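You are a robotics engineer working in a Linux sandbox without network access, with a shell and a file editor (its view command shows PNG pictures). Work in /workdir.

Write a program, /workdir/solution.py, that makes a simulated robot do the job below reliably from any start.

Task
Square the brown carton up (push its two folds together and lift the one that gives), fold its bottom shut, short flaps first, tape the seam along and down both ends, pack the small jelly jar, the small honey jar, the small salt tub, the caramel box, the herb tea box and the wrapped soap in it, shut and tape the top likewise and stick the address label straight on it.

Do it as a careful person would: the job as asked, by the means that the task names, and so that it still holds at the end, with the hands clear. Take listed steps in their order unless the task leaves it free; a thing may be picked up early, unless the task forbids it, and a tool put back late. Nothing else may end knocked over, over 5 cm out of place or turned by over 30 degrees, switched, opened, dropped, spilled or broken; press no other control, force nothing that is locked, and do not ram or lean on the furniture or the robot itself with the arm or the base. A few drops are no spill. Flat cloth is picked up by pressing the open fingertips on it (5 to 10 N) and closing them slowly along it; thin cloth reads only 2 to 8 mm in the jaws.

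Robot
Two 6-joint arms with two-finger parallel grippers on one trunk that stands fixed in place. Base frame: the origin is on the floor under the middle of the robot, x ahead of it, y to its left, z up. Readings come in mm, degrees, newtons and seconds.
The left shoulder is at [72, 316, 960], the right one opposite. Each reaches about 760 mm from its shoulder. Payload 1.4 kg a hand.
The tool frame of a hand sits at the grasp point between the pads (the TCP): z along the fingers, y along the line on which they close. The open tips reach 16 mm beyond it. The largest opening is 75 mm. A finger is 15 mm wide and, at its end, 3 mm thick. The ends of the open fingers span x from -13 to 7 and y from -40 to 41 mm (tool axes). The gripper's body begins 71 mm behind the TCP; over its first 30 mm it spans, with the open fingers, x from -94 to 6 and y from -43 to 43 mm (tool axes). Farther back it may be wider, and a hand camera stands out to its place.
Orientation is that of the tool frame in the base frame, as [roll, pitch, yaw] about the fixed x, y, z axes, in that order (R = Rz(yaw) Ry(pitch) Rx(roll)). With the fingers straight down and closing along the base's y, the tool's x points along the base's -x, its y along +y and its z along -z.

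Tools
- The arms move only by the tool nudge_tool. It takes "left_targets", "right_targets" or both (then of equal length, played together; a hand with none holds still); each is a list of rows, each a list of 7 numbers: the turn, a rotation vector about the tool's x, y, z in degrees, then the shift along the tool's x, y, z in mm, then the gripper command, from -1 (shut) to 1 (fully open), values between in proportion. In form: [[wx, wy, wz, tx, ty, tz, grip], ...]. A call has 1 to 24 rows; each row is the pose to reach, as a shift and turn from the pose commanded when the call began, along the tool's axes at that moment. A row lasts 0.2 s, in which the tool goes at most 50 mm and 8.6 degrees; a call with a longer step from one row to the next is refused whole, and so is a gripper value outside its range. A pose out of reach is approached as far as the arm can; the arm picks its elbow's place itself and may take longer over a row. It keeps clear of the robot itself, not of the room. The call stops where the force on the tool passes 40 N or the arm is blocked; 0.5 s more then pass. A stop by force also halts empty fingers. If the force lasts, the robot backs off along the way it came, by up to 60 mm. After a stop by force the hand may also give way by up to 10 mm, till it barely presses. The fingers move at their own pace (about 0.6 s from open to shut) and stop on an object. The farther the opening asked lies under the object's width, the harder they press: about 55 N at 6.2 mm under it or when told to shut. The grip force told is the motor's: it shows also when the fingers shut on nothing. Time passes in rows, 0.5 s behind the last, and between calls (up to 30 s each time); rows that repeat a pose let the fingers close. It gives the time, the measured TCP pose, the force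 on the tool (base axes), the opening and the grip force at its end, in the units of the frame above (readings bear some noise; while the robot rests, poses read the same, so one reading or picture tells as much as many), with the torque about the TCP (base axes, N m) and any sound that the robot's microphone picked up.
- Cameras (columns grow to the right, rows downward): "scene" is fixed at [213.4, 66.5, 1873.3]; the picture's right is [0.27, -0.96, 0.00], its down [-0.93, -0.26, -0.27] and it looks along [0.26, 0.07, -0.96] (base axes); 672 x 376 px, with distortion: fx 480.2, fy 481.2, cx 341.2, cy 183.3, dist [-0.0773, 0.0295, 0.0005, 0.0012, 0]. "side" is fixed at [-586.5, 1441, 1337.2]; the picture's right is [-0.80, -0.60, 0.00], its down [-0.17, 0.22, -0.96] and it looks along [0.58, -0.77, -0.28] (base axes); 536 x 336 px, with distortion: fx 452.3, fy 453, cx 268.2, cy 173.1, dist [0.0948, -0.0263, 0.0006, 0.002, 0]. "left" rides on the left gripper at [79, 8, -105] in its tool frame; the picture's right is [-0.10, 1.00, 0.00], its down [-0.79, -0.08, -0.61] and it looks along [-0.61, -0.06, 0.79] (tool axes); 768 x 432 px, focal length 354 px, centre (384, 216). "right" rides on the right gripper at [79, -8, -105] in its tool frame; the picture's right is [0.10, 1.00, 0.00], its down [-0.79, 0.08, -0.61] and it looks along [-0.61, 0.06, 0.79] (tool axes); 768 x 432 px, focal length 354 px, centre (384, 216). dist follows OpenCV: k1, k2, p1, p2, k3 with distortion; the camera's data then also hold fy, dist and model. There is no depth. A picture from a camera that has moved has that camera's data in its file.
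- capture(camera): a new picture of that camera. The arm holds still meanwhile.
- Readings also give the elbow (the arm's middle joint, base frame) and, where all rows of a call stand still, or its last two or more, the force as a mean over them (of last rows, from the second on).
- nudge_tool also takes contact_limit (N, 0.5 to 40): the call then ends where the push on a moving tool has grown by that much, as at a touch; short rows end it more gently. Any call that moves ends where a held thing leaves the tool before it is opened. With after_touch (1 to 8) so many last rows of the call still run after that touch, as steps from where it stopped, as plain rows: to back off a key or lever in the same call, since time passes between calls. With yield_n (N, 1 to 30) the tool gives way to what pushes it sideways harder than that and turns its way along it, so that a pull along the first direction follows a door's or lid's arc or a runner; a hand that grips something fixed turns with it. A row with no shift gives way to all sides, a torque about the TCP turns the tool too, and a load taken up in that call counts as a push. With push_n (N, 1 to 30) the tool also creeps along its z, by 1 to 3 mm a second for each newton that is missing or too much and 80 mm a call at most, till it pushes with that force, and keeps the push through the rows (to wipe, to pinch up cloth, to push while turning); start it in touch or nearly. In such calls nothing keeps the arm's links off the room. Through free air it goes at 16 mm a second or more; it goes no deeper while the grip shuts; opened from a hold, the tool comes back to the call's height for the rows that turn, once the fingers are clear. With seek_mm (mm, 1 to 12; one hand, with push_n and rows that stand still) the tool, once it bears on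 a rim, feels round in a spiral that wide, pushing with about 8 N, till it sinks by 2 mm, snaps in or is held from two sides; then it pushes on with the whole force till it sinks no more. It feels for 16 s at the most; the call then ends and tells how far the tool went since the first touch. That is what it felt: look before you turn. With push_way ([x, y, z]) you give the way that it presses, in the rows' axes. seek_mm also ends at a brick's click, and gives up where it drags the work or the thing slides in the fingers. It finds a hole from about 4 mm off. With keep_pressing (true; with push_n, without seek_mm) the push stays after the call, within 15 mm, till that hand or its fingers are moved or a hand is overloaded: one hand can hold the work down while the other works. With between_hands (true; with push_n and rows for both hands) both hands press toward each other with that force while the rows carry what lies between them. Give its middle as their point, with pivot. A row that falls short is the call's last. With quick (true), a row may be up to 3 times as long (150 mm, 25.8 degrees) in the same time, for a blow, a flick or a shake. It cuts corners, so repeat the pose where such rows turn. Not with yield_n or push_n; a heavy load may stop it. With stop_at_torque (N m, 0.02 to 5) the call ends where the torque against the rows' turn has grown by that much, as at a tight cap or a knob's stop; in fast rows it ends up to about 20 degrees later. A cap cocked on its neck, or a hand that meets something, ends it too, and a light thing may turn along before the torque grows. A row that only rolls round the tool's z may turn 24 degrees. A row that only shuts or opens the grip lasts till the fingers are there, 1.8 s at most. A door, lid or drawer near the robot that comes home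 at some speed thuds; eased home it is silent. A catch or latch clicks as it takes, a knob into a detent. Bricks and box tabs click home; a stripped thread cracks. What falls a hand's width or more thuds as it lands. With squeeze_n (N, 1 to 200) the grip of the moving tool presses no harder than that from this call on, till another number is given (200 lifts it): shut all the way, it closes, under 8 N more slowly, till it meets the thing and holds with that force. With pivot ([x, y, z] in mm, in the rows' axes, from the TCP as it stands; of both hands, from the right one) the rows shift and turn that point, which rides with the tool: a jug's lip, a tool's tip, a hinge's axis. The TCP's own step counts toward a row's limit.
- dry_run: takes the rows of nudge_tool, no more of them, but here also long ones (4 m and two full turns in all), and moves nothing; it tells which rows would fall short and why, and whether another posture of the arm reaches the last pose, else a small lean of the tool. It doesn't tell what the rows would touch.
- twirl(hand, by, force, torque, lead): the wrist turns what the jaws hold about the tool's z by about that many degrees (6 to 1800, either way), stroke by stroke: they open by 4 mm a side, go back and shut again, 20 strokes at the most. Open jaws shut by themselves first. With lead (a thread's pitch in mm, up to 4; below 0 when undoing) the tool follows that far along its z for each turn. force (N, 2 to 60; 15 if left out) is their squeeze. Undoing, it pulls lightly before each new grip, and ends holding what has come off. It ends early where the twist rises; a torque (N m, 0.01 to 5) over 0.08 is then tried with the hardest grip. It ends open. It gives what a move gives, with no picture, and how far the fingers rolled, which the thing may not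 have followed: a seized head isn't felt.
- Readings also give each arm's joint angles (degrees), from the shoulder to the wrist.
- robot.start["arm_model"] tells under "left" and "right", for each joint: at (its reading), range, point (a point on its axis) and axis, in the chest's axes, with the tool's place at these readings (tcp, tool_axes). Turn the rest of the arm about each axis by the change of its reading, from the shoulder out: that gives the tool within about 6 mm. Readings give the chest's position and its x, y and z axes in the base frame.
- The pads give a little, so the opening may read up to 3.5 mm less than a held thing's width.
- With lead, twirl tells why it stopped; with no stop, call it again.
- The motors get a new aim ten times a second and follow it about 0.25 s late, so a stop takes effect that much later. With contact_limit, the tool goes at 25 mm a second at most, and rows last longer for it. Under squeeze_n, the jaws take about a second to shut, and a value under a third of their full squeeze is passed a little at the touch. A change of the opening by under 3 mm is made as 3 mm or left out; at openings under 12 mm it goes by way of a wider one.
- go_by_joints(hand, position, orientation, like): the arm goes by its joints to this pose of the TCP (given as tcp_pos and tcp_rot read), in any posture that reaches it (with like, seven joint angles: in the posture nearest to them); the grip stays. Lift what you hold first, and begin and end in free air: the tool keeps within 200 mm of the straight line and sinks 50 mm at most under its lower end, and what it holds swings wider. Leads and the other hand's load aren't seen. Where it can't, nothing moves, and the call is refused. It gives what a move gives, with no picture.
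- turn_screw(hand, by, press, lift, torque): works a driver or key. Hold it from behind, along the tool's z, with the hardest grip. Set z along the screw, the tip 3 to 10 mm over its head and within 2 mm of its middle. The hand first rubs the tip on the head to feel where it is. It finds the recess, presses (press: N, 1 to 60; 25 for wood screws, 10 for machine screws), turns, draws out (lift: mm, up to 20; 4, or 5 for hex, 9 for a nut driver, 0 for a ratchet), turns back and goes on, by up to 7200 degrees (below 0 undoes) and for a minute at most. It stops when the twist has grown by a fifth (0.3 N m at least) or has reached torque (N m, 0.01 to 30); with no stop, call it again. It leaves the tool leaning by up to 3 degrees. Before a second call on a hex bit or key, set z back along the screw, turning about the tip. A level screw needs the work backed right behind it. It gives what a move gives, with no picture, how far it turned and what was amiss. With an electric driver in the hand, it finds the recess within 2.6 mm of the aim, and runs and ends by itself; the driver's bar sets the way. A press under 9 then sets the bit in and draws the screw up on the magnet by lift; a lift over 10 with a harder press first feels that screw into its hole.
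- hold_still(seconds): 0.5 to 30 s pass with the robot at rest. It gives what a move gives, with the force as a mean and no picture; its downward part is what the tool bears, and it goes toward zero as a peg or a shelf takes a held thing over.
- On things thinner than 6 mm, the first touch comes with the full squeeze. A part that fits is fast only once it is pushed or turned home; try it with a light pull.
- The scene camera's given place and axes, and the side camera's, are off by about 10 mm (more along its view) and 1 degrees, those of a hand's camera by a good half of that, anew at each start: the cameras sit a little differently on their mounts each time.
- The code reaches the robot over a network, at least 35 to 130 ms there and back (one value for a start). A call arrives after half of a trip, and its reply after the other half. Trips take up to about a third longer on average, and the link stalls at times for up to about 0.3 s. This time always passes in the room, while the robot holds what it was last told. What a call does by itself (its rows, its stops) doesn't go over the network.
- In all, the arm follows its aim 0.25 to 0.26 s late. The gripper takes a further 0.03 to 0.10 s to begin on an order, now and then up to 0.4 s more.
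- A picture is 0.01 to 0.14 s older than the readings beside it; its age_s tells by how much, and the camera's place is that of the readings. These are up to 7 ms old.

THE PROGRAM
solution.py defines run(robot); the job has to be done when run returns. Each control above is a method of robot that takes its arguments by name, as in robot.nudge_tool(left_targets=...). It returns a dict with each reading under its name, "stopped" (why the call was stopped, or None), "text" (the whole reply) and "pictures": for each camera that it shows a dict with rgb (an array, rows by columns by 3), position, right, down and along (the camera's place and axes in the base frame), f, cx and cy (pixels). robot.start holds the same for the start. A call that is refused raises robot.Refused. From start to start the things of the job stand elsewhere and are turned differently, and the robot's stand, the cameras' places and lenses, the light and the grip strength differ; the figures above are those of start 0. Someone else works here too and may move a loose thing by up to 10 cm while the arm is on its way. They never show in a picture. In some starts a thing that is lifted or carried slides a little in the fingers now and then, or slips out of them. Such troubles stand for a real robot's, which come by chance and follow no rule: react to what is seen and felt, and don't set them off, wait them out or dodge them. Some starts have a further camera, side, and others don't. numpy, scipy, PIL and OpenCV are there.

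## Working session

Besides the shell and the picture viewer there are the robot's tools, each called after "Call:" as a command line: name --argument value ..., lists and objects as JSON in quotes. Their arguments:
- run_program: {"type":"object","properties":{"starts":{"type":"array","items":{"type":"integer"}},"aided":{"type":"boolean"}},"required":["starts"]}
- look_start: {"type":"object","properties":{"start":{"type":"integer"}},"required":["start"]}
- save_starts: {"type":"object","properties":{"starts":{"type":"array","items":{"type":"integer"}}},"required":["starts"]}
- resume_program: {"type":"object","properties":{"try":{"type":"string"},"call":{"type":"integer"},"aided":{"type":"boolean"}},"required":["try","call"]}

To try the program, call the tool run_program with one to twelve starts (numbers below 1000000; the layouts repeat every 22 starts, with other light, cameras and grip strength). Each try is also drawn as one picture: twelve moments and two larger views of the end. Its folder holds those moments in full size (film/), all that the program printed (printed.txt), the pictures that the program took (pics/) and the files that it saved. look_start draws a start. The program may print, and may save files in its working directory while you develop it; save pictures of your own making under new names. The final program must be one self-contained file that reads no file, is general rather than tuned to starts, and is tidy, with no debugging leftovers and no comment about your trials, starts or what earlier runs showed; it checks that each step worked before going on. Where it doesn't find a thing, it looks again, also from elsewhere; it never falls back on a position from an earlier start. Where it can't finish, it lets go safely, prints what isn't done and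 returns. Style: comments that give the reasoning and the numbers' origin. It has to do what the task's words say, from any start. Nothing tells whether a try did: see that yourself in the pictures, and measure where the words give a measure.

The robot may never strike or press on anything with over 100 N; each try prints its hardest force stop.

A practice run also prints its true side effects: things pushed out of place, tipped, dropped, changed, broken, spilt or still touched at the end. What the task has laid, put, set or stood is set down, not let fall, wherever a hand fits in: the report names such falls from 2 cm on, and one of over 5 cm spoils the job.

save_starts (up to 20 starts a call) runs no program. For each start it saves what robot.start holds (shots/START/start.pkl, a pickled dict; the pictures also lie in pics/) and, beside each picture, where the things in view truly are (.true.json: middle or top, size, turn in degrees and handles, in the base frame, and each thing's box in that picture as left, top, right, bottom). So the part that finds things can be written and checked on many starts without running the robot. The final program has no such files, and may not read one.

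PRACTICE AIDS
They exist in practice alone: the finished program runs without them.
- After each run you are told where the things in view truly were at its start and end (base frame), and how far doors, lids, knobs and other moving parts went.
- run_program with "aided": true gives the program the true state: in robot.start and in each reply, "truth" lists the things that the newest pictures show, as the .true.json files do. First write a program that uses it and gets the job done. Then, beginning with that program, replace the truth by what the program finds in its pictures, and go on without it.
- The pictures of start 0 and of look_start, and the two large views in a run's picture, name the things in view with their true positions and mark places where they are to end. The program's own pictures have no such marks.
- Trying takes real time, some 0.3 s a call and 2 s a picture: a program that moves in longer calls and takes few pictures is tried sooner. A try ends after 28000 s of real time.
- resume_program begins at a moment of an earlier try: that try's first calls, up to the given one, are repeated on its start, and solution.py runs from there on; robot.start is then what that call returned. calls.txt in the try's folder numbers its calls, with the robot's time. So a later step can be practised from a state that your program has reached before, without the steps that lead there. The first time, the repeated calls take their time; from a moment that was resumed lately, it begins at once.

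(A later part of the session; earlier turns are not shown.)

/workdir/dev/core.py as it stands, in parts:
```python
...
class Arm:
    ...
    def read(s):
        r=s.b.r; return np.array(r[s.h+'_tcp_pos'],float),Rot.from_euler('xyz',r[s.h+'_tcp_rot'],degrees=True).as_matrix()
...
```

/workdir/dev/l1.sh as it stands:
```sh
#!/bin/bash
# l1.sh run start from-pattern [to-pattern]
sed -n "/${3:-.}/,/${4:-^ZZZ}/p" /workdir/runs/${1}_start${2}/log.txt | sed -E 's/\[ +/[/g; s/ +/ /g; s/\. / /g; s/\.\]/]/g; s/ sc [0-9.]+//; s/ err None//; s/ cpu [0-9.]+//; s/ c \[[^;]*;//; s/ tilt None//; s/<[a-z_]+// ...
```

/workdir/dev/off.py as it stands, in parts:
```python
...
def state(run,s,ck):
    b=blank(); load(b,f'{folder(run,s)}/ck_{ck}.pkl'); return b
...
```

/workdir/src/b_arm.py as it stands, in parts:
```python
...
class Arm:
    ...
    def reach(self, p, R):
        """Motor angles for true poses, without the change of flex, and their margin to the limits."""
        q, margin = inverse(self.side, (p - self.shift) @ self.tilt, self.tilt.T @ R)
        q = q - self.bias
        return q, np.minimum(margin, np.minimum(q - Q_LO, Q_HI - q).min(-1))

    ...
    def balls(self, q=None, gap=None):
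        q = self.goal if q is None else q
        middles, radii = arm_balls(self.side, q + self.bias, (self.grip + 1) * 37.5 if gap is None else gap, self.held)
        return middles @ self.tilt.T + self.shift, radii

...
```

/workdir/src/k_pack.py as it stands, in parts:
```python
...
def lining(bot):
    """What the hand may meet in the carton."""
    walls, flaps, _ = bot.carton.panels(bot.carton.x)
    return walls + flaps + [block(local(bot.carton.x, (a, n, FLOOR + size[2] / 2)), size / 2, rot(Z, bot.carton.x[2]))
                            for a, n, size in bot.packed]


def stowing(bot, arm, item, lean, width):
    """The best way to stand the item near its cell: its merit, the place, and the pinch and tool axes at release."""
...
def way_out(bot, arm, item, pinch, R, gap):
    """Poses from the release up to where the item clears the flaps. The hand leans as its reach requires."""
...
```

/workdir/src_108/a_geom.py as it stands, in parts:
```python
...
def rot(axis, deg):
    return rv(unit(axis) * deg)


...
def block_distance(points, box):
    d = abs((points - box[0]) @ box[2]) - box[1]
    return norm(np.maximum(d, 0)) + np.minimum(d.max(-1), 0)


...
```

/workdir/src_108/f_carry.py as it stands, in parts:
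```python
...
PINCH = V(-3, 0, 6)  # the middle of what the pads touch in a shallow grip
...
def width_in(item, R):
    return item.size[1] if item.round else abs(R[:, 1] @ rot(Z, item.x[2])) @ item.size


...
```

Call:
resume_program --try "108_start37" --call 164 --aided true

```text
start 37: the program ran to its end; ended at 332 s after 93 calls; force stops 0; side effects: none; picture: runs/109_start37/film.png
truly, at the start (base frame, mm): brown carton middle [514.0, 193.0, 722.0], turned -101.0 degrees; small jelly jar middle [414.0, 375.0, 751.0], turned 143.0 degrees; brown carton inside top [470.0, 201.0, 798.0], turned -101.0 degrees; small honey jar middle [425.0, 481.0, 751.0], turned 60.0 degrees; small salt tub middle [606.0, 549.0, 750.0], turned -17.0 degrees; caramel box middle [449.0, -266.0, 750.0], turned 98.0 degrees; herb tea box middle [405.0, -102.0, 752.0], turned -83.0 degrees; wrapped soap middle [424.0, -353.0, 737.0], turned 176.0 degrees; address label middle [705.0, 432.0, 795.0], turned -123.0 degrees; brown carton left bottom flap middle [438.0, 244.0, 728.0], turned to 0.0 degrees (shut 90.0, open 0.0); brown carton front bottom flap middle [427.0, 210.0, 722.0], turned to 0.0 degrees (shut 90.0, open 0.0); brown carton left wall middle [521.0, 227.0, 728.0], turned to 2.0 degrees (shut 90.0, open 0.0); brown carton left top flap middle [604.0, 211.0, 728.0], turned to 0.0 degrees (shut 90.0, open 0.0); brown carton back bottom flap middle [398.0, 63.0, 731.0], turned to 0.0 degrees (shut 90.0, open 0.0); brown carton front top flap middle [601.0, 176.0, 722.0], turned to 0.0 degrees (shut 90.0, open 0.0); red tape gun middle [640.0, -270.0, 749.0], turned 45.0 degrees
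truly, at the end (base frame, mm): brown carton middle [451.0, -104.0, 846.0], turned -29.0 degrees; small jelly jar middle [414.0, 375.0, 751.0], turned 143.0 degrees; brown carton inside top [489.0, -38.0, 891.0], turned -29.0 degrees; small honey jar middle [425.0, 481.0, 751.0], turned 60.0 degrees; small salt tub middle [606.0, 549.0, 750.0], turned -17.0 degrees; caramel box middle [415.0, -272.0, 750.0], turned 99.0 degrees; herb tea box middle [417.0, -453.0, 752.0], turned -83.0 degrees; wrapped soap middle [424.0, -353.0, 737.0], turned 176.0 degrees; address label middle [705.0, 432.0, 795.0], turned -123.0 degrees; brown carton front bottom flap middle [466.0, -78.0, 920.0], turned to 52.9 degrees (shut 90.0, open 0.0); brown carton left wall middle [394.0, 16.0, 846.0], turned to 87.5 degrees (shut 90.0, open 0.0); brown carton left bottom flap middle [427.0, -4.0, 894.0], turned to 88.8 degrees (shut 90.0, open 0.0); brown carton front top flap middle [452.0, -103.0, 758.0], turned to 2.0 degrees (shut 90.0, open 0.0); brown carton right bottom flap middle [557.0, -74.0, 894.0], turned to 88.7 degrees (shut 90.0, open 0.0); brown carton back bottom flap middle [518.0, 2.0, 923.0], turned to 48.0 degrees (shut 90.0, open 0.0); brown carton left top flap middle [394.0, 16.0, 762.0], turned to 0.5 degrees (shut 90.0, open 0.0)
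truly, parts that move: brown carton left bottom flap turns from 90 (shut) to 0 (open) degrees: 0 at the start, -4 to 119.6 on the way, 88.8 at the end; brown carton front bottom flap turns from 90 (shut) to 0 (open) degrees: 0 at the start, -1.5 to 90.3 on the way, 52.9 at the end; brown carton left wall turns from 90 (shut) to 0 (open) degrees: 2 at the start, 2 to 135 on the way, 87.5 at the end; brown carton left top flap turns from 90 (shut) to 0 (open) degrees: 0 at the start, 0 to 0.5 on the way, 0.5 at the end; brown carton back bottom flap turns from 90 (shut) to 0 (open) degrees: 0 at the start, -0.8 to 90.3 on the way, 48 at the end; brown carton front top flap turns from 90 (shut) to 0 (open) degrees: 0 at the start, 0 to 2 on the way, 2 at the end; brown carton right bottom flap turns from 90 (shut) to 0 (open) degrees: -0 at the start, -0 to 123.2 on the way, 88.7 at the end; brown carton right wall turns from 90 (shut) to 0 (open) degrees: 2 at the start, 2 to 135 on the way, 87.5 at the end
FAILED long Failed('ok stop')
```

Call:
resume_program --try "108_start47" --call 746 --aided true

```text
start 47: the program ran to its end; ended at 1144 s after 134 calls; force stops 0; side effects: none; picture: runs/110_start47/film.png
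truly, at the start (base frame, mm): brown carton middle [364.0, 57.0, 722.0], turned -78.0 degrees; small jelly jar middle [370.0, 397.0, 751.0], turned -86.0 degrees; brown carton inside top [320.0, 47.0, 798.0], turned -78.0 degrees; small honey jar middle [318.0, 270.0, 751.0], turned -157.0 degrees; small salt tub middle [610.0, 221.0, 750.0], turned 178.0 degrees; caramel box middle [320.0, -263.0, 750.0], turned -111.0 degrees; herb tea box middle [301.0, -369.0, 752.0], turned -13.0 degrees; wrapped soap middle [303.0, -492.0, 737.0], turned 139.0 degrees; address label middle [503.0, 386.0, 795.0], turned -78.0 degrees; brown carton back bottom flap middle [309.0, -109.0, 731.0], turned to 0.0 degrees (shut 90.0, open 0.0); brown carton back wall middle [396.0, -90.0, 731.0], turned to 178.0 degrees (shut 90.0, open 0.0); brown carton left wall middle [356.0, 91.0, 728.0], turned to 2.0 degrees (shut 90.0, open 0.0); brown carton left top flap middle [439.0, 109.0, 728.0], turned to 0.0 degrees (shut 90.0, open 0.0); brown carton left bottom flap middle [273.0, 73.0, 728.0], turned to 0.0 degrees (shut 90.0, open 0.0); brown carton front top flap middle [451.0, 76.0, 722.0], turned to 0.0 degrees (shut 90.0, open 0.0); brown carton front bottom flap middle [277.0, 38.0, 722.0], turned to 0.0 degrees (shut 90.0, open 0.0)
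truly, at the end (base frame, mm): brown carton middle [457.0, -118.0, 772.0], turned 145.0 degrees; small jelly jar middle [589.0, -66.0, 758.0], turned 140.0 degrees; brown carton inside top [501.0, -55.0, 728.0], turned 145.0 degrees; small honey jar middle [476.0, 19.0, 758.0], turned 107.0 degrees; small salt tub middle [529.0, -16.0, 753.0], turned 77.0 degrees; caramel box middle [425.0, -43.0, 757.0], turned -32.0 degrees; herb tea box middle [539.0, -121.0, 759.0], turned 53.0 degrees; address label middle [503.0, 386.0, 795.0], turned -78.0 degrees; brown carton front top flap middle [474.0, -93.0, 847.0], turned to 50.6 degrees (shut 90.0, open 0.0); brown carton right top flap middle [441.0, -13.0, 821.0], turned to 87.1 degrees (shut 90.0, open 0.0); brown carton right wall middle [410.0, 10.0, 772.0], turned to 90.0 degrees (shut 90.0, open 0.0); brown carton left top flap middle [562.0, -97.0, 821.0], turned to 86.9 degrees (shut 90.0, open 0.0); red tape gun middle [525.0, -325.0, 749.0], turned 55.0 degrees; brown carton back top flap middle [529.0, -15.0, 849.0], turned to 48.0 degrees (shut 90.0, open 0.0); brown carton front bottom flap middle [479.0, -86.0, 722.0], turned to 90.0 degrees (shut 90.0, open 0.0); label feeder middle [529.0, 391.0, 757.0], turned -78.0 degrees
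truly, parts that move: brown carton back bottom flap turns from 90 (shut) to 0 (open) degrees: 0 at the start, -1.5 to 90.3 on the way, 90 at the end; brown carton back wall turns from 90 (shut) to 0 (open) degrees: 178 at the start, 45 to 178 on the way, 90 at the end; brown carton left wall turns from 90 (shut) to 0 (open) degrees: 2 at the start, 2 to 135 on the way, 90 at the end; brown carton left top flap turns from 90 (shut) to 0 (open) degrees: 0 at the start, 0 to 103 on the way, 86.9 at the end; brown carton left bottom flap turns from 90 (shut) to 0 (open) degrees: 0 at the start, -3.1 to 119.1 on the way, 89.7 at the end; brown carton front top flap turns from 90 (shut) to 0 (open) degrees: 0 at the start, -18.4 to 90.3 on the way, 50.6 at the end; brown carton front bottom flap turns from 90 (shut) to 0 (open) degrees: 0 at the start, -2.8 to 90.5 on the way, 90 at the end; brown carton back top flap turns from 90 (shut) to 0 (open) degrees: 0 at the start, -15.9 to 90.3 on the way, 48 at the end
FAILED long2 Failed('ok stop')
```

```bash
cd /workdir; bash dev/l1.sh 109 37 "press_short" | sed -n 8,75p | cut -c1-150; echo ======; bash dev/l1.sh 110 47 "." | grep -E "splay|TRUE|saw|FAILED|standing" | head -30 | cut -c1-160
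```

```text
#207 press_short | l [468 54 897] e[-3 -1 -4] f[-0.3 0.5 -8.9] g52 | r [531 -73 885] e[-6 -2 -6] f[2.6 1.9 -3.9] g0
#208 press_short | l [466 57 893] e[-4 2 -7] f[-0.9 1.2 -7.3] g52 | r [535 -66 888] e[-2 5 -3] f[2.3 1.1 -3.3] g0
 TRUE cin [489, -36, 891] yaw -33.0; fb=-1 lb=118 rb=101 bw=92 lw=88 rw=88
#210 twist_left | l [466 59 893] e[-4 5 -9] f[-1.2 1.8 -5.2] g40
#211 twist | l [461 48 908] e[0 8 -1] f[-2.3 -1.3 -1.8] g26
#212 twist | l [466 47 905] e[0 4 -4] f[-0.8 0.1 -4.2] g3
 TRUE cin [490, -40, 892] yaw -27.0; bb=58 fb=-1 lb=89 rb=101 bw=93 lw=87 rw=87
#214 lift | r [536 -68 979] e[-2 2 -2] f[-1.6 -0.7 2.1] g0
#215 twist | l [469 45 908] e[2 -1 -4] f[-0.7 0.2 -5.3] g3
 TRUE cin [492, -43, 893] yaw -27.0; bb=46 fb=-1 lb=87 rb=89 bw=93 lw=87 rw=87
CKPT long call 216 t 294
#217 go | r [457 -150 991] e[0 -2 -4] f[-0.3 -0.1 1.7] g0
 glance [499 -43 -29 86 86 90 48 -2] moved 11 sup 0.77/92 cin [492, -43, 894] yaw -27.0; bb=46 fb=-1 lb=87 rb=89 bw=93 lw=87
#220 sweep_right<> | r [482 -147 954] e[-1 -4 -3] f[0.3 -0 -0.7] g0
#221 sweep_right<> | r [490 -132 956] e[1 1 -1] f[0.1 2.1 1 ] g0 | l [470 45 911] e[3 0 -1] f[-7.5 4.2 -3.2] g3
#222 sweep_right<> | r [495 -122 954] e[5 0 -2] f[0.2 4 1.3] g0 | l [470 47 912] e[3 1 0] f[-7.7 0.8 -2.1] g3
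#223 sweep_right<> | r [502 -109 957] e[5 2 3] f[-0.3 4.6 -0.7] g0 | l [470 52 913] e[3 6 0] f[-5.9 -1.7 -1.6] g3
#224 sweep_right<> | r [507 -99 952] e[0 -5 4] f[-0.2 5.7 -1.9] g0 | l [472 56 913] e[4 9 1] f[-6.9 -1 -0.3] g3
#225 sweep_right<> | r [511 -80 934] e[-2 -1 -5] f[-0.3 5.6 -2.8] g0 | l [472 55 913] e[4 7 1] f[-4.8 -3 -0 ] g3
#226 sweep_right<> | r [513 -76 926] e[-4 -2 -1] f[0.8 5.3 -4.5] g0 | l [471 55 913] e[3 7 1] f[-1.9 -4.3 -1.2] g3
#227 sweep_right<> | r [516 -71 912] e[-4 -2 -2] f[1.4 4.4 -6.9] g0 | l [471 54 913] e[3 7 1] f[-1.2 -3.7 -1.6] g3
#228 sweep_right<> | r [515 -70 905] e[-5 -2 2] f[1.4 3.2 -9.3] g0 | l [470 54 913] e[3 6 0] f[-0.9 -2.8 -1.7] g3
#229 sweep_right<> | r [515 -69 904] e[-5 -1 5] f[2.6 2.2 -14.4] g0 | l [470 53 912] e[2 6 0] f[-1.5 -1.7 -1.6] g3
 TRUE cin [491, -36, 895] yaw -29.0; bb=34 fb=90 lb=90 rb=90 bw=93 lw=87 rw=87
#231 fold_long | r [514 -73 905] e[-2 -3 1] f[0.6 0.8 -9.7] g0
#232 fold_long | l [469 54 911] e[-1 2 -1] f[-0.1 0.2 0.5] g3
#233 draw_off | l [470 55 914] e[0 1 -2] f[-1.1 0.5 0.7] g22
#234 draw_off | l [463 53 923] e[1 -2 2] f[-2.2 0.5 1.5] g22
#235 draw_off | l [448 56 927] e[-1 0 -2] f[-2.7 0.7 1.5] g22
#236 draw_off | l [432 57 940] e[-1 0 0] f[-2 0.6 0.9] g22
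#237 draw_off | l [411 59 954] e[-1 0 0] f[-2 0.6 1 ] g22
 glance [493 -43 -30 87 83 89 29 93] moved 10 sup 0.66/39 cin [489, -38, 891] yaw -30.0; bb=29 fb=90 lb=90 rb=90 bw=92 lw=88 rw=88
#240 go | l [483 42 988] e[-3 2 -2] f[1.3 -0.7 -1.3] g0
#241 bend_long | l [489 43 962] e[1 -1 3] f[3.6 -1.9 -3.4] g0
#242 bend_long | l [478 27 949] e[-2 -3 -5] f[0.9 -1.6 -2.3] g0
#243 bend_long | l [469 13 943] e[-3 -3 -2] f[0 -3.3 -3.8] g0
#244 bend_long | l [467 9 939] e[0 2 3] f[1.3 -3.2 -5.5] g0
#245 bend_long | l [470 5 929] e[6 4 3] f[0.3 -2.6 -5.8] g0
#246 bend_long | l [460 -3 912] e[-1 1 0] f[1.6 -2.5 -7.6] g0
#247 bend_long | l [463 -8 908] e[4 -2 8] f[2.6 -1.6 -8.3] g0
#248 bend_long | l [463 -11 908] e[3 -5 9] f[1.1 -0.4 -12.4] g0
 TRUE cin [488, -39, 891] yaw -30.0; bb=90 fb=90 lb=90 rb=90 bw=92 lw=88 rw=88
#250 lift | l [460 -5 986] e[1 1 -3] f[-2.6 1.4 2.6] g0 | r [518 -72 996] e[3 -2 1] f[-0.2 0.6 -0.5] g0
#251 go | l [308 233 987] e[2 0 0] f[-0.6 -0 0.2] g74
 dq [-1.2 0.4 -0.8 3.4 0.1 -0.7]
#252 go | r [303 -235 987] e[-3 -2 0] f[0.8 0.7 -0.9] g75
 anchored [-1.1 -0.2 -0.2 3.4 -0 -0.5] 331
 recognise on flaps [0.84] [496 -38 -30 88 86 87 61 58]
 standing [61 58]
 TRUE cin [489, -38, 891] yaw -29.0; bb=48 fb=53 lb=89 rb=89 ft=2 lw=88
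FAILED long ok stop
======
 saw carton [505 -58 -36 90 3 6 5 1] moved 9 sup 0.89/116 cin [504, -55, 728] yaw 145.0; rb=90 ft=4 rt=2 bw=90 lw=90 rw=90
 saw carton [501 -58 -38 90 -2 6 2 1] moved 4 sup 0.74/122 cin [504, -55, 729] yaw 144.0; rb=90 ft=4 lt=2 rt=2 lw=90 rw=90
 saw carton [500 -53 -37 90 5 8 6 6] moved 5 sup 0.81/236 cin [503, -55, 728] yaw 143.0; ft=4 lt=1 rt=1 bw=90 lw=90 rw=90
#772 splay | l [531 -10 882] e[0 2 -3] f[-0 0.2 1.5] g0 | r [468 -94 885] e[-1 0 0] f[1 0.8 -3.1] g0
#773 splay | l [540 2 888] e[-3 -1 3] f[-0.1 1.2 1.1] g0 | r [458 -106 881] e[2 3 -4] f[-1.2 -2.2 2.9] g0
#774 splay | l [546 10 887] e[-2 0 2] f[2.4 1.9 -0 ] g0 | r [451 -117 883] e[-1 -1 -2] f[-2.6 -3.8 3.6] g0
#775 splay | l [550 16 885] e[-3 -1 2] f[3.7 2.4 -0.6] g0 | r [446 -123 882] e[0 0 -2] f[-3.3 -4.7 4 ] g0
#776 splay | l [550 16 886] e[-3 -1 2] f[4.6 2.1 -1.5] g0 | r [446 -123 882] e[-1 0 -2] f[-3.5 -4.9 4.7] g0
 TRUE cin [503, -55, 728] yaw 143.0; fb=90 bt=-16 ft=-18 lt=1 rt=1 bw=90 rw=90
#778 splay | l [534 -5 882] e[-2 1 -3] f[1 -0.5 -0.7] g0 | r [465 -99 885] e[1 2 0] f[-0.3 -0.4 -1 ] g0
 TRUE cin [503, -55, 728] yaw 143.0; bt=-3 ft=-6 lt=1 rt=1 bw=90 lw=90 rw=90
 saw carton [507 -51 -37 90 7 2 3 7] moved 8 sup 0.71/299 cin [503, -55, 728] yaw 143.0; rb=90 bt=-3 ft=-6 lt=1 rt=1 bw=90 rw=90
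 saw carton [501 -57 -37 90 1 2 -0 7] moved 8 sup 0.84/128 cin [503, -55, 728] yaw 143.0; rb=90 bt=-5 ft=-6 lt=1 rt=2 lw=90 rw=90
 TRUE cin [503, -55, 728] yaw 143.0; lb=90 bt=-3 lt=53 rt=90 bw=90 lw=90 rw=90
 TRUE cin [503, -55, 728] yaw 143.0; lb=90 bt=-3 ft=-6 lt=102 rt=100 bw=90 lw=90 rw=90
 TRUE cin [502, -56, 728] yaw 144.0; lb=90 bt=58 ft=-6 lt=102 rt=88 bw=90 lw=90 rw=90
 TRUE cin [502, -56, 728] yaw 144.0; bb=90 bt=47 ft=-6 lt=87 rt=87 bw=90 lw=90 rw=90
 TRUE cin [501, -55, 728] yaw 145.0; fb=90 bt=33 ft=90 lt=90 rt=90 bw=90 lw=90 rw=90
 TRUE cin [501, -55, 728] yaw 145.0; rb=90 bt=90 ft=90 lt=90 rt=90 bw=90 lw=90 rw=90
 standing [51 51]
 TRUE cin [501, -55, 728] yaw 145.0; fb=90 bt=48 ft=51 lt=87 rt=87 rw=90
FAILED long2 ok stop
```

Call:
resume_program --try "108_start36" --call 438 --aided true

```text
start 36: the program ran to its end; ended at 848 s after 172 calls; force stops 0; side effects: parcel soap is still touched; picture: runs/111_start36/film.png
truly, at the start (base frame, mm): brown carton middle [459.0, 228.0, 722.0], turned -63.0 degrees; small jelly jar middle [320.0, 163.0, 751.0], turned -97.0 degrees; brown carton inside top [419.0, 208.0, 798.0], turned -63.0 degrees; small honey jar middle [337.0, 466.0, 751.0], turned -79.0 degrees; small salt tub middle [395.0, 702.0, 750.0], turned -75.0 degrees; caramel box middle [318.0, 17.0, 750.0], turned -112.0 degrees; herb tea box middle [345.0, -109.0, 752.0], turned 135.0 degrees; wrapped soap middle [372.0, -259.0, 737.0], turned 83.0 degrees; address label middle [450.0, 529.0, 795.0], turned -74.0 degrees; brown carton back bottom flap middle [447.0, 54.0, 731.0], turned to 0.0 degrees (shut 90.0, open 0.0); brown carton right bottom flap middle [466.0, 25.0, 724.0], turned to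 -0.0 degrees (shut 90.0, open 0.0); brown carton front bottom flap middle [380.0, 188.0, 722.0], turned to 0.0 degrees (shut 90.0, open 0.0); brown carton left bottom flap middle [368.0, 221.0, 728.0], turned to 0.0 degrees (shut 90.0, open 0.0); brown carton back wall middle [526.0, 94.0, 731.0], turned to 178.0 degrees (shut 90.0, open 0.0); brown carton left wall middle [443.0, 259.0, 728.0], turned to 2.0 degrees (shut 90.0, open 0.0); brown carton left top flap middle [519.0, 297.0, 728.0], turned to 0.0 degrees (shut 90.0, open 0.0)
truly, at the end (base frame, mm): brown carton middle [407.0, -62.0, 772.0], turned 148.0 degrees; small jelly jar middle [525.0, -5.0, 758.0], turned 132.0 degrees; brown carton inside top [448.0, 3.0, 728.0], turned 148.0 degrees; small honey jar middle [408.0, 74.0, 758.0], turned 162.0 degrees; small salt tub middle [470.0, 46.0, 754.0], turned 175.0 degrees; caramel box middle [363.0, -1.0, 757.0], turned 57.0 degrees; herb tea box middle [483.0, -56.0, 759.0], turned 147.0 degrees; wrapped soap middle [429.0, -2.0, 940.0], turned 143.0 degrees; address label middle [450.0, 529.0, 795.0], turned -74.0 degrees; brown carton front top flap middle [407.0, -62.0, 861.0], turned to 0.2 degrees (shut 90.0, open 0.0); brown carton back top flap middle [483.0, 71.0, 861.0], turned to 0.8 degrees (shut 90.0, open 0.0); brown carton right top flap middle [351.0, 63.0, 857.0], turned to 1.3 degrees (shut 90.0, open 0.0); brown carton left top flap middle [539.0, -54.0, 857.0], turned to 1.1 degrees (shut 90.0, open 0.0); brown carton back wall middle [483.0, 71.0, 772.0], turned to 92.6 degrees (shut 90.0, open 0.0); brown carton right wall middle [350.0, 64.0, 772.0], turned to 87.4 degrees (shut 90.0, open 0.0); brown carton left wall middle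 [540.0, -55.0, 772.0], turned to 87.4 degrees (shut 90.0, open 0.0)
truly, parts that move: brown carton back bottom flap turns from 90 (shut) to 0 (open) degrees: 0 at the start, -1.5 to 90.3 on the way, 90.1 at the end; brown carton right bottom flap turns from 90 (shut) to 0 (open) degrees: -0 at the start, -0 to 114.8 on the way, 89.8 at the end; brown carton front bottom flap turns from 90 (shut) to 0 (open) degrees: 0 at the start, -3.3 to 90.3 on the way, 90.1 at the end; brown carton left bottom flap turns from 90 (shut) to 0 (open) degrees: 0 at the start, -5.1 to 104.2 on the way, 89.8 at the end; brown carton back wall turns from 90 (shut) to 0 (open) degrees: 178 at the start, 45 to 178 on the way, 92.6 at the end; brown carton left wall turns from 90 (shut) to 0 (open) degrees: 2 at the start, 2 to 135 on the way, 87.4 at the end; brown carton left top flap turns from 90 (shut) to 0 (open) degrees: 0 at the start, 0 to 1.3 on the way, 1.1 at the end; brown carton front top flap turns from 90 (shut) to 0 (open) degrees: 0 at the start, -1.8 to 5 on the way, 0.2 at the end
FAILED pack Failed('the soap does not go into the carton')
```

```bash
cd /workdir; bash dev/l1.sh 111 36 "saw soap" | cut -c1-150; grep short runs/111_start36/log.txt
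```

```text
 saw soap [372 -414 159] moved 6 sup 1.00/75 err [2.1 -0.7 0.6] 
#556 take | r [373 -414 729] e[-3 1 -1] f[0.5 -0.1 -3.1] g74
#557 take | r [372 -413 727] e[-3 2 -2] f[0.2 -0.2 -1.8] g42
#558 take | r [375 -416 808] e[0 -1 -2] f[-0.9 0.5 4.7] g42
#559 go | r [427 5 935] e[-1 3 -2] f[1.6 -0.4 -0.5] g42
 saw carton [446 4 -33 91 3 0 3 -2] moved 1 sup 0.77/320 cin [448, 3, 728] yaw 148.0; rb=90 bt=1 lt=1 rt=1 bw=93 rw=87
#563 stow<> | r [428 -2 935] e[0 2 -1] f[0.6 -0.5 -1.4] g42
#564 stow<> | r [428 -3 912] e[0 2 -2] f[1.4 -0.2 -2.1] g42
#565 stow<> | r [426 -4 892] e[-1 1 0] f[0.7 -0.5 -1.8] g42
#566 stow<> | r [427 -6 872] e[0 -1 2] f[0.1 -0.3 -1.2] g42
#567 stow<> | r [427 -4 848] e[1 1 1] f[0.1 -0.5 -1.4] g42
#568 stow<> | r [426 -5 826] e[0 0 1] f[0.5 -0.4 -2.3] g42
#569 stow<> | r [425 -3 799] e[-1 1 -3] f[0.5 0.2 -0.5] g42
#570 stow<> | r [431 7 792] e[5 17 12] f[1.1 -1.6 -2.8] g42
 short 52 gap 41.8 caught [array([10.6]), array([8.4]), array([23.3]), array([15.7])]
#571 stow<> | r [426 -6 930] e[-2 -1 -6] f[-1.6 0.1 3.3] g42
 dq [0.3 -0.4 2.6 -1.9 -0.9 -0.8]
#572 go | r [426 -6 930] e[-2 -1 -6] f[-1.6 0.1 3.3] g42
 saw carton [446 4 -33 92 3 -0 2 -2] moved 0 sup 0.81/323 cin [448, 3, 728] yaw 148.0; bt=1 lt=1 rt=1 bw=93 lw=87 rw=87
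#576 stow<> | r [435 1 931] e[0 0 -4] f[-0.1 -0 0.2] g42
#577 stow<> | r [435 0 914] e[0 0 1] f[0.3 -0.2 -1.4] g42
#578 stow<> | r [432 0 892] e[-1 0 1] f[0.4 -0.3 -1.8] g42
#579 stow<> | r [433 1 871] e[-1 0 2] f[0.9 -0.4 -2.9] g42
#580 stow<> | r [433 1 849] e[-1 0 2] f[0.8 -0.3 -2.7] g42
#581 stow<> | r [434 2 825] e[0 1 0] f[0.5 -0.3 -2.3] g42
#582 stow<> | r [435 -5 806] e[1 1 3] f[0.9 -0.4 -2.5] g42
#583 stow<> | r [436 4 790] e[2 16 10] f[1.9 -1.8 -4.3] g42
 short 50 gap 41.8 caught [array([5.2]), array([5.5]), array([25.1]), array([18.3])]
#584 stow<> | r [435 2 932] e[-1 1 -3] f[-0 0.4 1.6] g42
#585 go | r [427 7 932] e[0 0 -4] f[-1.2 -0.1 2.6] g42
 saw carton [446 3 -33 92 3 -1 3 -1] moved 1 sup 0.81/331 cin [448, 3, 728] yaw 148.0; rb=90 bt=1 lt=1 rt=1 bw=93 rw=87
#589 stow<> | r [435 1 937] e[0 1 0] f[-0.4 0 1 ] g42
#590 stow<> | r [434 0 915] e[0 1 1] f[0.8 -0.2 -1.6] g42
#591 stow<> | r [433 -2 893] e[0 -2 2] f[-0 -0.4 -1.2] g42
#592 stow<> | r [433 -1 870] e[0 -1 1] f[0.7 -0.2 -1.8] g42
#593 stow<> | r [432 -2 848] e[0 -1 1] f[-0.2 -0.4 -0.7] g42
#594 stow<> | r [432 -8 826] e[0 -1 1] f[-0.1 -0.4 -1.2] g42
#595 stow<> | r [432 -6 805] e[0 1 3] f[0.7 -0.6 -2.9] g42
#596 stow<> | r [437 6 796] e[4 18 16] f[1.6 -2 -3.7] g42
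 short 56 gap 41.8 caught [array([8]), array([8.9]), array([24.6]), array([16.7])]
#597 stow<> | r [435 1 933] e[0 1 -4] f[-1 0.1 2.2] g42
#598 go | r [425 4 935] e[-2 -1 -2] f[-0.8 -0 1.6] g42
 saw carton [446 3 -33 92 4 0 2 -2] moved 0 sup 0.80/323 cin [448, 3, 728] yaw 148.0; rb=90 bt=1 lt=1 rt=1 bw=93 rw=87
#602 stow<> | r [434 -7 931] e[1 0 -5] f[0.4 0.1 0.3] g42
#603 stow<> | r [433 -7 916] e[0 -1 2] f[0 -0.4 -0.8] g42
#604 stow<> | r [432 -7 892] e[0 -1 1] f[0.2 -0.2 -1 ] g42
#605 stow<> | r [431 -7 870] e[-1 -1 1] f[-0 -0.5 -1.3] g42
#606 stow<> | r [431 -7 848] e[0 -1 1] f[0.8 -0.2 -2.4] g42
#607 stow<> | r [429 -7 826] e[-2 -1 1] f[0 -0.6 -1.8] g42
#608 stow<> | r [429 -4 799] e[-2 2 -3] f[0.7 0.1 -0.3] g42
#609 stow<> | r [437 7 792] e[6 18 12] f[0.8 -1.8 -2.4] g42
 short 52 gap 41.8 caught [array([9.4]), array([7.6]), array([24.7]), array([16.7])]
#610 stow<> | r [433 -6 932] e[-1 0 -4] f[-0.5 0.4 1.9] g42
FAILED pack the soap does not go into the carton
   short 0 gap 51.1 caught [array([7.6]), array([7.5]), array([7.7]), array([8.1])]
   short 0 gap 50.7 caught [array([5.3]), array([4.8]), array([2.6]), array([2.7])]
   short 3 gap 49.6 caught [array([0.5]), array([3.7]), array([1.7]), array([2.2])]
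   short 3 gap 39.2 caught [array([1.3]), array([2.6]), array([1.8]), array([1.3])]
   short 5 gap 48.5 caught [array([2.5]), array([2.2]), array([6.4]), array([1.4])]
   short 52 gap 41.8 caught [array([10.6]), array([8.4]), array([23.3]), array([15.7])]
   short 50 gap 41.8 caught [array([5.2]), array([5.5]), array([25.1]), array([18.3])]
   short 56 gap 41.8 caught [array([8.]), array([8.9]), array([24.6]), array([16.7])]
   short 52 gap 41.8 caught [array([9.4]), array([7.6]), array([24.7]), array([16.7])]
```

```bash
cd /workdir; cat dev/off.py; cat src/f_carry.py | sed -n 1,75p; grep -n "GOODS" -A10 src/d_things.py | head -40
```

```text
"""offline harness"""
import glob,pickle,sys,os,time,json
exec('\n'.join(open(f).read() for f in sorted(glob.glob('/workdir/src/*.py'))+['/workdir/dev/hooks.py']))
sys.path.insert(0,'/workdir'); from mont import mont
class Fake: pass
def blank():
    r=Fake(); r.start=pickle.load(open('/workdir/shots/17/start.pkl','rb')); return Bot(r)
def folder(run,s): return f'/workdir/runs/{int(run):03d}_start{s}'
def state(run,s,ck):
    b=blank(); load(b,f'{folder(run,s)}/ck_{ck}.pkl'); return b
def pictures(run,s,pick=lambda L:True,raw=False,b=None):
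    """views as the program had them; raw: without calibration"""
    d=folder(run,s); b=b or blank(); views=[]; T={}
    Ls=pickle.load(open(d+'/pics.pkl','rb')); files=sorted(glob.glob(d+'/pics/*.png'))[-len(Ls):]
    for L,file in zip(Ls,files):
        assert L['cam'] in file
        if not pick(L): continue
        b.reading=L['r']
        for a in b.arms:
            a.__dict__.update({k:v for k,v in L['arms'][a.name].items() if k!='error'})
            if not raw: a.error[:]=L['arms'][a.name]['error']; a.recalibrate()
        if not raw: b.scene_error[:]=L['scene_error']
        v=View(dict(L['pic'],rgb=cv2.imread(file)[:,:,::-1].copy()),b,getattr(b,L['cam'],None)); v.L=L; views.append(v)
        T.update({t['name']:t for t in L['r'].get('truth',[])})
    return b,views,T
def draw(v,things,others=()):
    im=np.clip(v.rgb*120,0,255).astype(np.uint8)[:,:,::-1].copy(); im[v.hidden>0]=im[v.hidden>0]//2+V(60,0,0).astype(np.uint8)
    for t in things:
        if t.x is None: continue
        rows,h=outline(v,t,others)
        if len(rows):
            o,d=find_edges(v.map(t.colour),h,rows,3)
            for r,o,d in zip(rows,o,d): cv2.circle(im,tuple(np.rint(r[3:5]).astype(int).tolist()),1,(0,255,0) if d>.2 and abs(o)<2 else (0,0,255),-1)
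    return im[::-1,::-1].copy() if v.arm else im
class Sim:
    """ideal stand-in: arms go where told; for catching bugs and clearances"""
    def __init__(s,b): s.b=b; s.t=0
    def reading(s):
        r=dict(s.b.reading); r.update(clock=s.t,stopped=None,text='')
        for a in s.b.arms:
            p,R,_=forward(a.side,a.goal); r[a.name+'_tcp_pos']=p; r[a.name+'_tcp_rot']=Rotation.from_matrix(R).as_euler('xyz',degrees=True)
            g=(a.grip+1)*37.5; r[a.name+'_finger_gap']=g if g>1 else s.width(a)
        return r
    def width(s,a):
        p,R=a.aim
        if a.held is not None and len(a.held)==1: return s.w
        if a.side==1 and (a.held is not None or norm(s.b.gun.p-p)<70): return 23
        for t in s.b.items:
            if norm(t.p+Z*45-p)<35: s.w=width_in(t,R)-1; return s.w
        return 3 if DEV.get('flap',1) else 0
    def nudge_tool(s,**k): s.b.heard+='rip'; s.t+=.5+.2*len(k.get('left_targets') or k['right_targets']); return s.reading()
    def go_by_joints(s,**k): return s.reading()
    def hold_still(s,seconds): s.t+=seconds; return s.reading()
def dry(b,*fs,verbose=0):
    global follow,st,gt,LOG,glance,recognise,it,lt,bare
    glance=it=lt=lambda *a:True; bare=lambda b:0
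    def recognise(bot,c,*o,**k): watch(bot,*bot.arms); bot.things[0]=bot.carton=c; c.x[3]=91; return []
    b.robot=Sim(b); b.reading=b.robot.reading(); st=gt=lambda *a:None
    def follow(bot,t,*c):
        return 0
    out=[]; mins={}
    def play(self,plans,**kw):
        n=max(map(len,plans.values())); Q={a:np.array([r[0] for r in pl+pl[-1:]*(n-len(pl))]) for a,pl in plans.items()}
        for a,pl in plans.items():
            q=Q[a]; M=np.minimum(q-Q_LO,Q_HI-q); M[:,2]=np.minimum(M[:,2],q[:,2]-FORE_BEND-20); m=M.min(); j=M.min(0).argmin()+1
            mid,rad=a.balls(q,(pl[-1][1]+1)*37.5); o=self.other(a); om,orad=o.balls(Q.get(o,o.goal[None]))
            D={'table':mid[...,2]-TABLE,'mount':block_distance(mid,self.room[0]),'fence':block_distance(mid,self.room[1]),'arm':(norm(mid[:,:,None]-om[:,None])-orad).min(-1)}
            for t in self.things:
                if t is self.carton and not DEV.get('carton') or t is self.gun and norm(t.p-a.aim[0])<190 or isinstance(t,Item) and norm(t.p-a.aim[0])<170 and abs(a.aim[1][2,1])<.05 and (a.grip>-1 or a.held is not None): continue
                D[t.name[:5]]=distance(mid,t.blocks())
            c=(99,'')
            for k,d in D.items():
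                d=d-rad; d[:,FINGER_ENDS]=99
                if k=='table' and a.held is not None: d[:,HAND_BALLS:HAND_BALLS+len(a.held)]=99
                c=min(c,(d.min(),f'{k}{d.min(0).argmin()}'))
            who=_who(); k=who.split('<')[-1] if who.startswith(('go<','lift<')) else who.split('<')[0]; k=k+a.name[0].upper()
            e=mins.get(k,((99,0),(99,''))); mins[k]=min(e[0],(m,j)),min(e[1],c)
            if who.startswith('drag'): DEV['dragged']=1
        return _p(self,plans,**kw)
    Bot.play=play; LOG=print if verbose else (lambda *a:None); DEV['dragged']=0
    try:
        for f in fs: f(b)
    except Failed as e: print('FAILED',e)
    print(f't{b.robot.t:.0f}',' '.join(f'{k}:'+f'J{j}={m:.0f} '*int(m<4)+f'{w}={c:.0f}'*int(c<3) for k,((m,j),(c,w)) in mins.items() if m<4 or c<3))
# =====================================================================================
# Carrying the goods
# =====================================================================================
PINCH = V(-3, 0, 6)  # the middle of what the pads touch in a shallow grip
DEPTH = 15.0  # how far under a thing's top that point goes


def grips(item):
    """Tool axes that close level on the item: from all sides, leaning about the closing line."""
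    headings = np.arange(0, 360, 15) if item.round else item.x[2] + np.arange(0, 360, 90)
    return np.array([tool(lean, yaw=h) for h in headings for lean in (0, -10, 10, -20, 20, 30, 40, 50)])


def rate_grips(bot, arm, item, Rs, p):
    """The merit of coming down with these tool axes on the item as it would stand at p."""
    tcps = (p + Z * (item.size[2] - DEPTH) - Rs @ PINCH)[:, None] + V(0 * Z, 65 * Z)
    merit = bot.rate(arm, tcps, Rs[:, None], 75, bot.obstacles(item), 8, False, weight=3)
    return merit + 12 * (-Rs[:, 2, 2] - 1)


def width_in(item, R):
    return item.size[1] if item.round else abs(R[:, 1] @ rot(Z, item.x[2])) @ item.size


def take(bot, arm, item, choose):
    """Picks the item up with the tool axes that choose() gives for it as it stands."""
    for _ in range(4):
        R, yaw = choose(), item.x[2]
        bot.go(arm, item.p + Z * (item.size[2] + 55), R, 1, point=PINCH)
        if follow(bot, item, arm) > 25 or not item.round and abs(wrap(item.x[2] - yaw, 90)) > 20:
            continue
        R = R if item.round else rot(Z, wrap(item.x[2] - yaw, 90)) @ R
        p, width = item.p + Z * (item.size[2] - DEPTH), width_in(item, R)
        bot.play({arm: arm.plan([(p + Z * 40, R), (p + Z * 15,), (p,)], PINCH, step=20)})
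        if arm.at(PINCH)[2] < p[2] + 8:  # otherwise a finger stands on something
            # Thin cartons are spoilt by a hard grip; glass is heavier and takes more.
            bot.play({arm: arm.plan([(None, None, -1)])}, squeeze_n=25 if item.round else 12)
            if abs(arm.gap - width + 1) < 6:
                arm.load = item.weight, PINCH + R.T @ Z * (DEPTH - item.size[2] / 2)
                arm.held, item.grasp = V((*(PINCH + R.T @ Z * (27 + DEPTH - item.size[2])), 27)), (R, item.x[2])
                bot.move(arm, p + Z * 80, point=PINCH, step=25)
                if arm.gap > width - 8:
                    bot.things.remove(item)
                    item.holder = arm
                    return
                arm.load = arm.held = None
        bot.play({arm: arm.plan([(None, None, 1), (p + Z * 80,)], PINCH)})
    raise Failed(f'the {item.name} could not be picked up')


def put(bot, arm, item, p, R, rise=70):
    """Sets the held item down at p with the tool at R. If it slips out on the way, it is looked for."""
    width, grip = width_in(item, item.grasp[0]), p + Z * (item.size[2] - DEPTH)
    bot.go(arm, grip + Z * rise, R, point=PINCH)
    if arm.gap > width - 8:
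        bot.play({arm: arm.plan([(grip + Z * 15,)], PINCH, step=25) + arm.plan([(grip,)], PINCH, rows=1)})
    held = arm.gap > width - 8
    arm.load = arm.held = item.holder = None
    bot.play({arm: arm.plan([(None, None, opening(min(75, width + 12)))])}, squeeze_n=200)
    bot.move(arm, grip + Z * rise, point=PINCH, step=25)
    item.x = V(p[0], p[1], item.grasp[1] + heading(R @ item.grasp[0].T @ X))
    bot.things.append(item)
    if not held:
        look_for(bot, item, [], [arm])


def hand_for(bot, item):
    return bot.left if item.round else bot.right


def easiest(bot, items):
    """Of these items the one that leaves the hand most room, or a neighbour that has to go first."""
    def merit(item):
        return rate_grips(bot, hand_for(bot, item), item, grips(item), item.p).max()

200:GOODS = {'herb tea box': (V(50, 50, 64), False, leaf, leaf), 'jelly jar': (V(52, 52, 62), True, gold, red),
201-         'salt tub': (V(50, 50, 60), True, brown, blue), 'caramel box': (V(52, 40, 60), False, vivid, orange),
202-         'honey jar': (V(52, 52, 62), True, gold, amber), 'soap': (V(54, 42, 34), False, white, None)}
203-
204-
205-class Item(Thing):
206-    def __init__(self, name):
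207:        self.size, self.round, self.top, self.side = GOODS[name]
208-        super().__init__(name, vivid if self.side else white)
209-        self.weight, self.holder = 1.5 if self.round else 0.7, None
210-        self.turns = (0,) if self.round else range(0, 90 if self.size[0] == self.size[1] else 180, 30)
211-
212-    def solid(self, x):
213-        length, width, height = self.size
214-        if self.round:
215-            return local(x, np.r_[ring(width / 2, 0, 20), ring(width / 2, height - 12, 20), ring(24, height, 20)])
216-        return local(x, grid((-length / 2, length / 2), (-width / 2, width / 2), (0, height)))
217-
```

```bash
cd /workdir; export OMP_NUM_THREADS=1; cat > /tmp/t1.py <<'EOF'
exec(open('/workdir/dev/off.py').read())
for s in (36,41,46):
    b=state(108,s,'slide'); c=b.carton; b.packed=b.packed[:5]; it_=[i for i in b.items if i.name=='soap'][0]; R0=it_.grasp[0]; w=width_in(it_,R0); lean=np.degrees(np.arcsin(-R0[2,0]))
    if s==36: c.x[:]=(446,4,-33,92,3,0,2,-2)
    m,place,pinch,R=stowing(b,b.right,it_,lean,w); M=rot(Z,c.x[2]); print(s,c.x.round(),'lean',lean,'merit',m,place)
    L=lining(b)
    for p,A in way_out(b,b.right,it_,pinch,R,w+8):
        q,mg=b.right.reach(p-A@PINCH,A); mid,rad=b.right.balls(q,w+8); D=np.array([block_distance(mid,x)-rad for x in L]); i,j=np.unravel_index(D.argmin(),D.shape)
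        print(((p-c.p)@M).round(),'z',(A[:,2]@M*57).round(),'x',(A[:,0]@M*57).round(),'cam',((mid[21]-c.p)@M).round(),'clr',D.min().round(),i,j,'camclr',D[:,21].min().round(),'mg',mg.round())
EOF
python3 /tmp/t1.py; ls runs/111_start36/film runs/111_start36/pics | tail -30
```

```text
36 [446.   4. -33.  92.   3.   0.   2.  -2.] lean 20.0 merit 14.516005132170264 [ -4. -28.]
[ -5. -27.  29.] z [ 23.  -2. -52.] x [-52.  -1. -23.] cam [-129.  -33.   98.] clr -3.0 1 21 camclr -3.0 mg 42.0
[-14. -27.  47.] z [ 23.  -2. -52.] x [-52.  -1. -23.] cam [-138.  -32.  117.] clr -9.0 5 23 camclr 5.0 mg 39.0
[-23. -25.  69.] z [ 26.  -6. -51.] x [-51.  -3. -26.] cam [-150.  -25.  133.] clr 5.0 7 13 camclr 17.0 mg 28.0
[-27. -19.  91.] z [ 28.  -9. -49.] x [-50.  -4. -28.] cam [-157.  -15.  149.] clr 13.0 5 23 camclr 24.0 mg 15.0
[-31. -13. 113.] z [ 31.  -7. -47.] x [-47.  -3. -31.] cam [-165.  -11.  161.] clr 19.0 7 13 camclr 31.0 mg 15.0
[-31. -13. 135.] z [ 35.  -5. -45.] x [-45.  -1. -35.] cam [-168.  -13.  173.] clr 18.0 7 13 camclr 34.0 mg 17.0
[-31. -13. 157.] z [ 38.  -3. -42.] x [-42.   0. -38.] cam [-170.  -15.  185.] clr 21.0 7 13 camclr 37.0 mg 19.0
[-31. -13. 179.] z [ 41.  -1. -40.] x [-39.   2. -41.] cam [-172.  -16.  197.] clr 26.0 7 11 camclr 42.0 mg 20.0
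[-31. -13. 201.] z [ 41.  -1. -40.] x [-39.   2. -41.] cam [-172.  -16.  219.] clr 36.0 7 9 camclr 52.0 mg 15.0
[-31. -13. 223.] z [ 44.   1. -36.] x [-36.   4. -44.] cam [-173.  -17.  230.] clr 48.0 7 9 camclr 59.0 mg 16.0
41 [465.   7. -32.  91.   6.  -1.   1.   2.] lean -0.0 merit 16.707085349428752 [  0. -28.]
[ -1. -27.  30.] z [  2.  -2. -57.] x [-57.  -0.  -2.] cam [-90. -31. 141.] clr -2.0 3 13 camclr 1.0 mg 20.0
[ -1. -27.  50.] z [  2.  -2. -57.] x [-57.  -0.  -2.] cam [-90. -31. 161.] clr -2.0 3 13 camclr 0.0 mg 18.0
[  1. -17.  72.] z [ -1.   2. -57.] x [-57.   0.   1.] cam [-83. -29. 187.] clr 3.0 7 15 camclr 10.0 mg 18.0
[ 3. -7. 94.] z [  4.   5. -57.] x [-57.   0.  -4.] cam [-89. -25. 201.] clr 9.0 7 15 camclr 13.0 mg 20.0
[ -1.  -1. 116.] z [ 10.   3. -56.] x [-56.  -0. -10.] cam [-105.  -16.  212.] clr 15.0 5 21 camclr 15.0 mg 18.0
[ -1.  -1. 138.] z [ 17.   2. -54.] x [-54.  -0. -17.] cam [-116.  -14.  221.] clr 18.0 7 13 camclr 24.0 mg 16.0
[ -1.  -1. 160.] z [ 21.   4. -53.] x [-53.   0. -21.] cam [-122.  -17.  234.] clr 25.0 7 11 camclr 37.0 mg 22.0
[ -1.  -1. 182.] z [ 21.   4. -53.] x [-53.   0. -21.] cam [-122.  -17.  256.] clr 33.0 7 11 camclr 59.0 mg 17.0
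[ -1.  -1. 204.] z [ 25.   7. -51.] x [-51.   1. -25.] cam [-127.  -21.  268.] clr 42.0 7 10 camclr 71.0 mg 22.0
[ -1.  -1. 226.] z [ 25.   7. -51.] x [-51.   1. -25.] cam [-127.  -21.  290.] clr 54.0 7 9 camclr 93.0 mg 16.0
46 [469.  -8. -36.  90.   3.   5.   3.   1.] lean 10.0 merit 15.660026400474148 [  0. -28.]
[  3. -27.  34.] z [  2.  -2. -57.] x [-57.  -0.  -2.] cam [-86. -32. 145.] clr -2.0 3 13 camclr 0.0 mg 24.0
[  2. -27.  54.] z [  2.  -2. -57.] x [-57.  -0.  -2.] cam [-87. -31. 165.] clr -2.0 5 21 camclr -2.0 mg 23.0
[  4. -17.  76.] z [ -1.   2. -57.] x [-57.  -0.   1.] cam [-79. -29. 191.] clr 4.0 7 14 camclr 8.0 mg 21.0
[ 5. -7. 98.] z [  3.   5. -57.] x [-57.  -0.  -3.] cam [-86. -25. 206.] clr 10.0 7 15 camclr 14.0 mg 24.0
[  1.  -1. 120.] z [  3.   5. -57.] x [-57.  -0.  -3.] cam [-90. -19. 228.] clr 15.0 7 15 camclr 33.0 mg 19.0
[  1.  -1. 142.] z [ 10.   4. -56.] x [-56.  -0. -10.] cam [-102.  -18.  238.] clr 19.0 7 13 camclr 41.0 mg 18.0
[  1.  -1. 164.] z [ 14.   7. -55.] x [-55.   0. -14.] cam [-109.  -22.  252.] clr 26.0 7 11 camclr 54.0 mg 24.0
[  1.  -1. 186.] z [ 14.   7. -55.] x [-55.   0. -14.] cam [-109.  -22.  274.] clr 34.0 7 11 camclr 76.0 mg 19.0
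[  1.  -1. 208.] z [ 18.  10. -53.] x [-54.   1. -18.] cam [-115.  -27.  287.] clr 44.0 7 10 camclr 89.0 mg 22.0
[  1.  -1. 230.] z [ 18.  10. -53.] x [-54.   1. -18.] cam [-115.  -27.  309.] clr 56.0 7 9 camclr 111.0 mg 17.0
584_left.json
584_left.png
597_scene.json
597_scene.png
599_right.json
599_right.png
604_scene.json
604_scene.png
605_right.json
605_right.png
606_left.json
606_left.png
617_scene.json
617_scene.png
618_right.json
618_right.png
619_left.json
619_left.png
630_scene.json
630_scene.png
631_right.json
631_right.png
632_left.json
632_left.png
643_scene.json
643_scene.png
644_right.json
644_right.png
645_left.json
645_left.png
```

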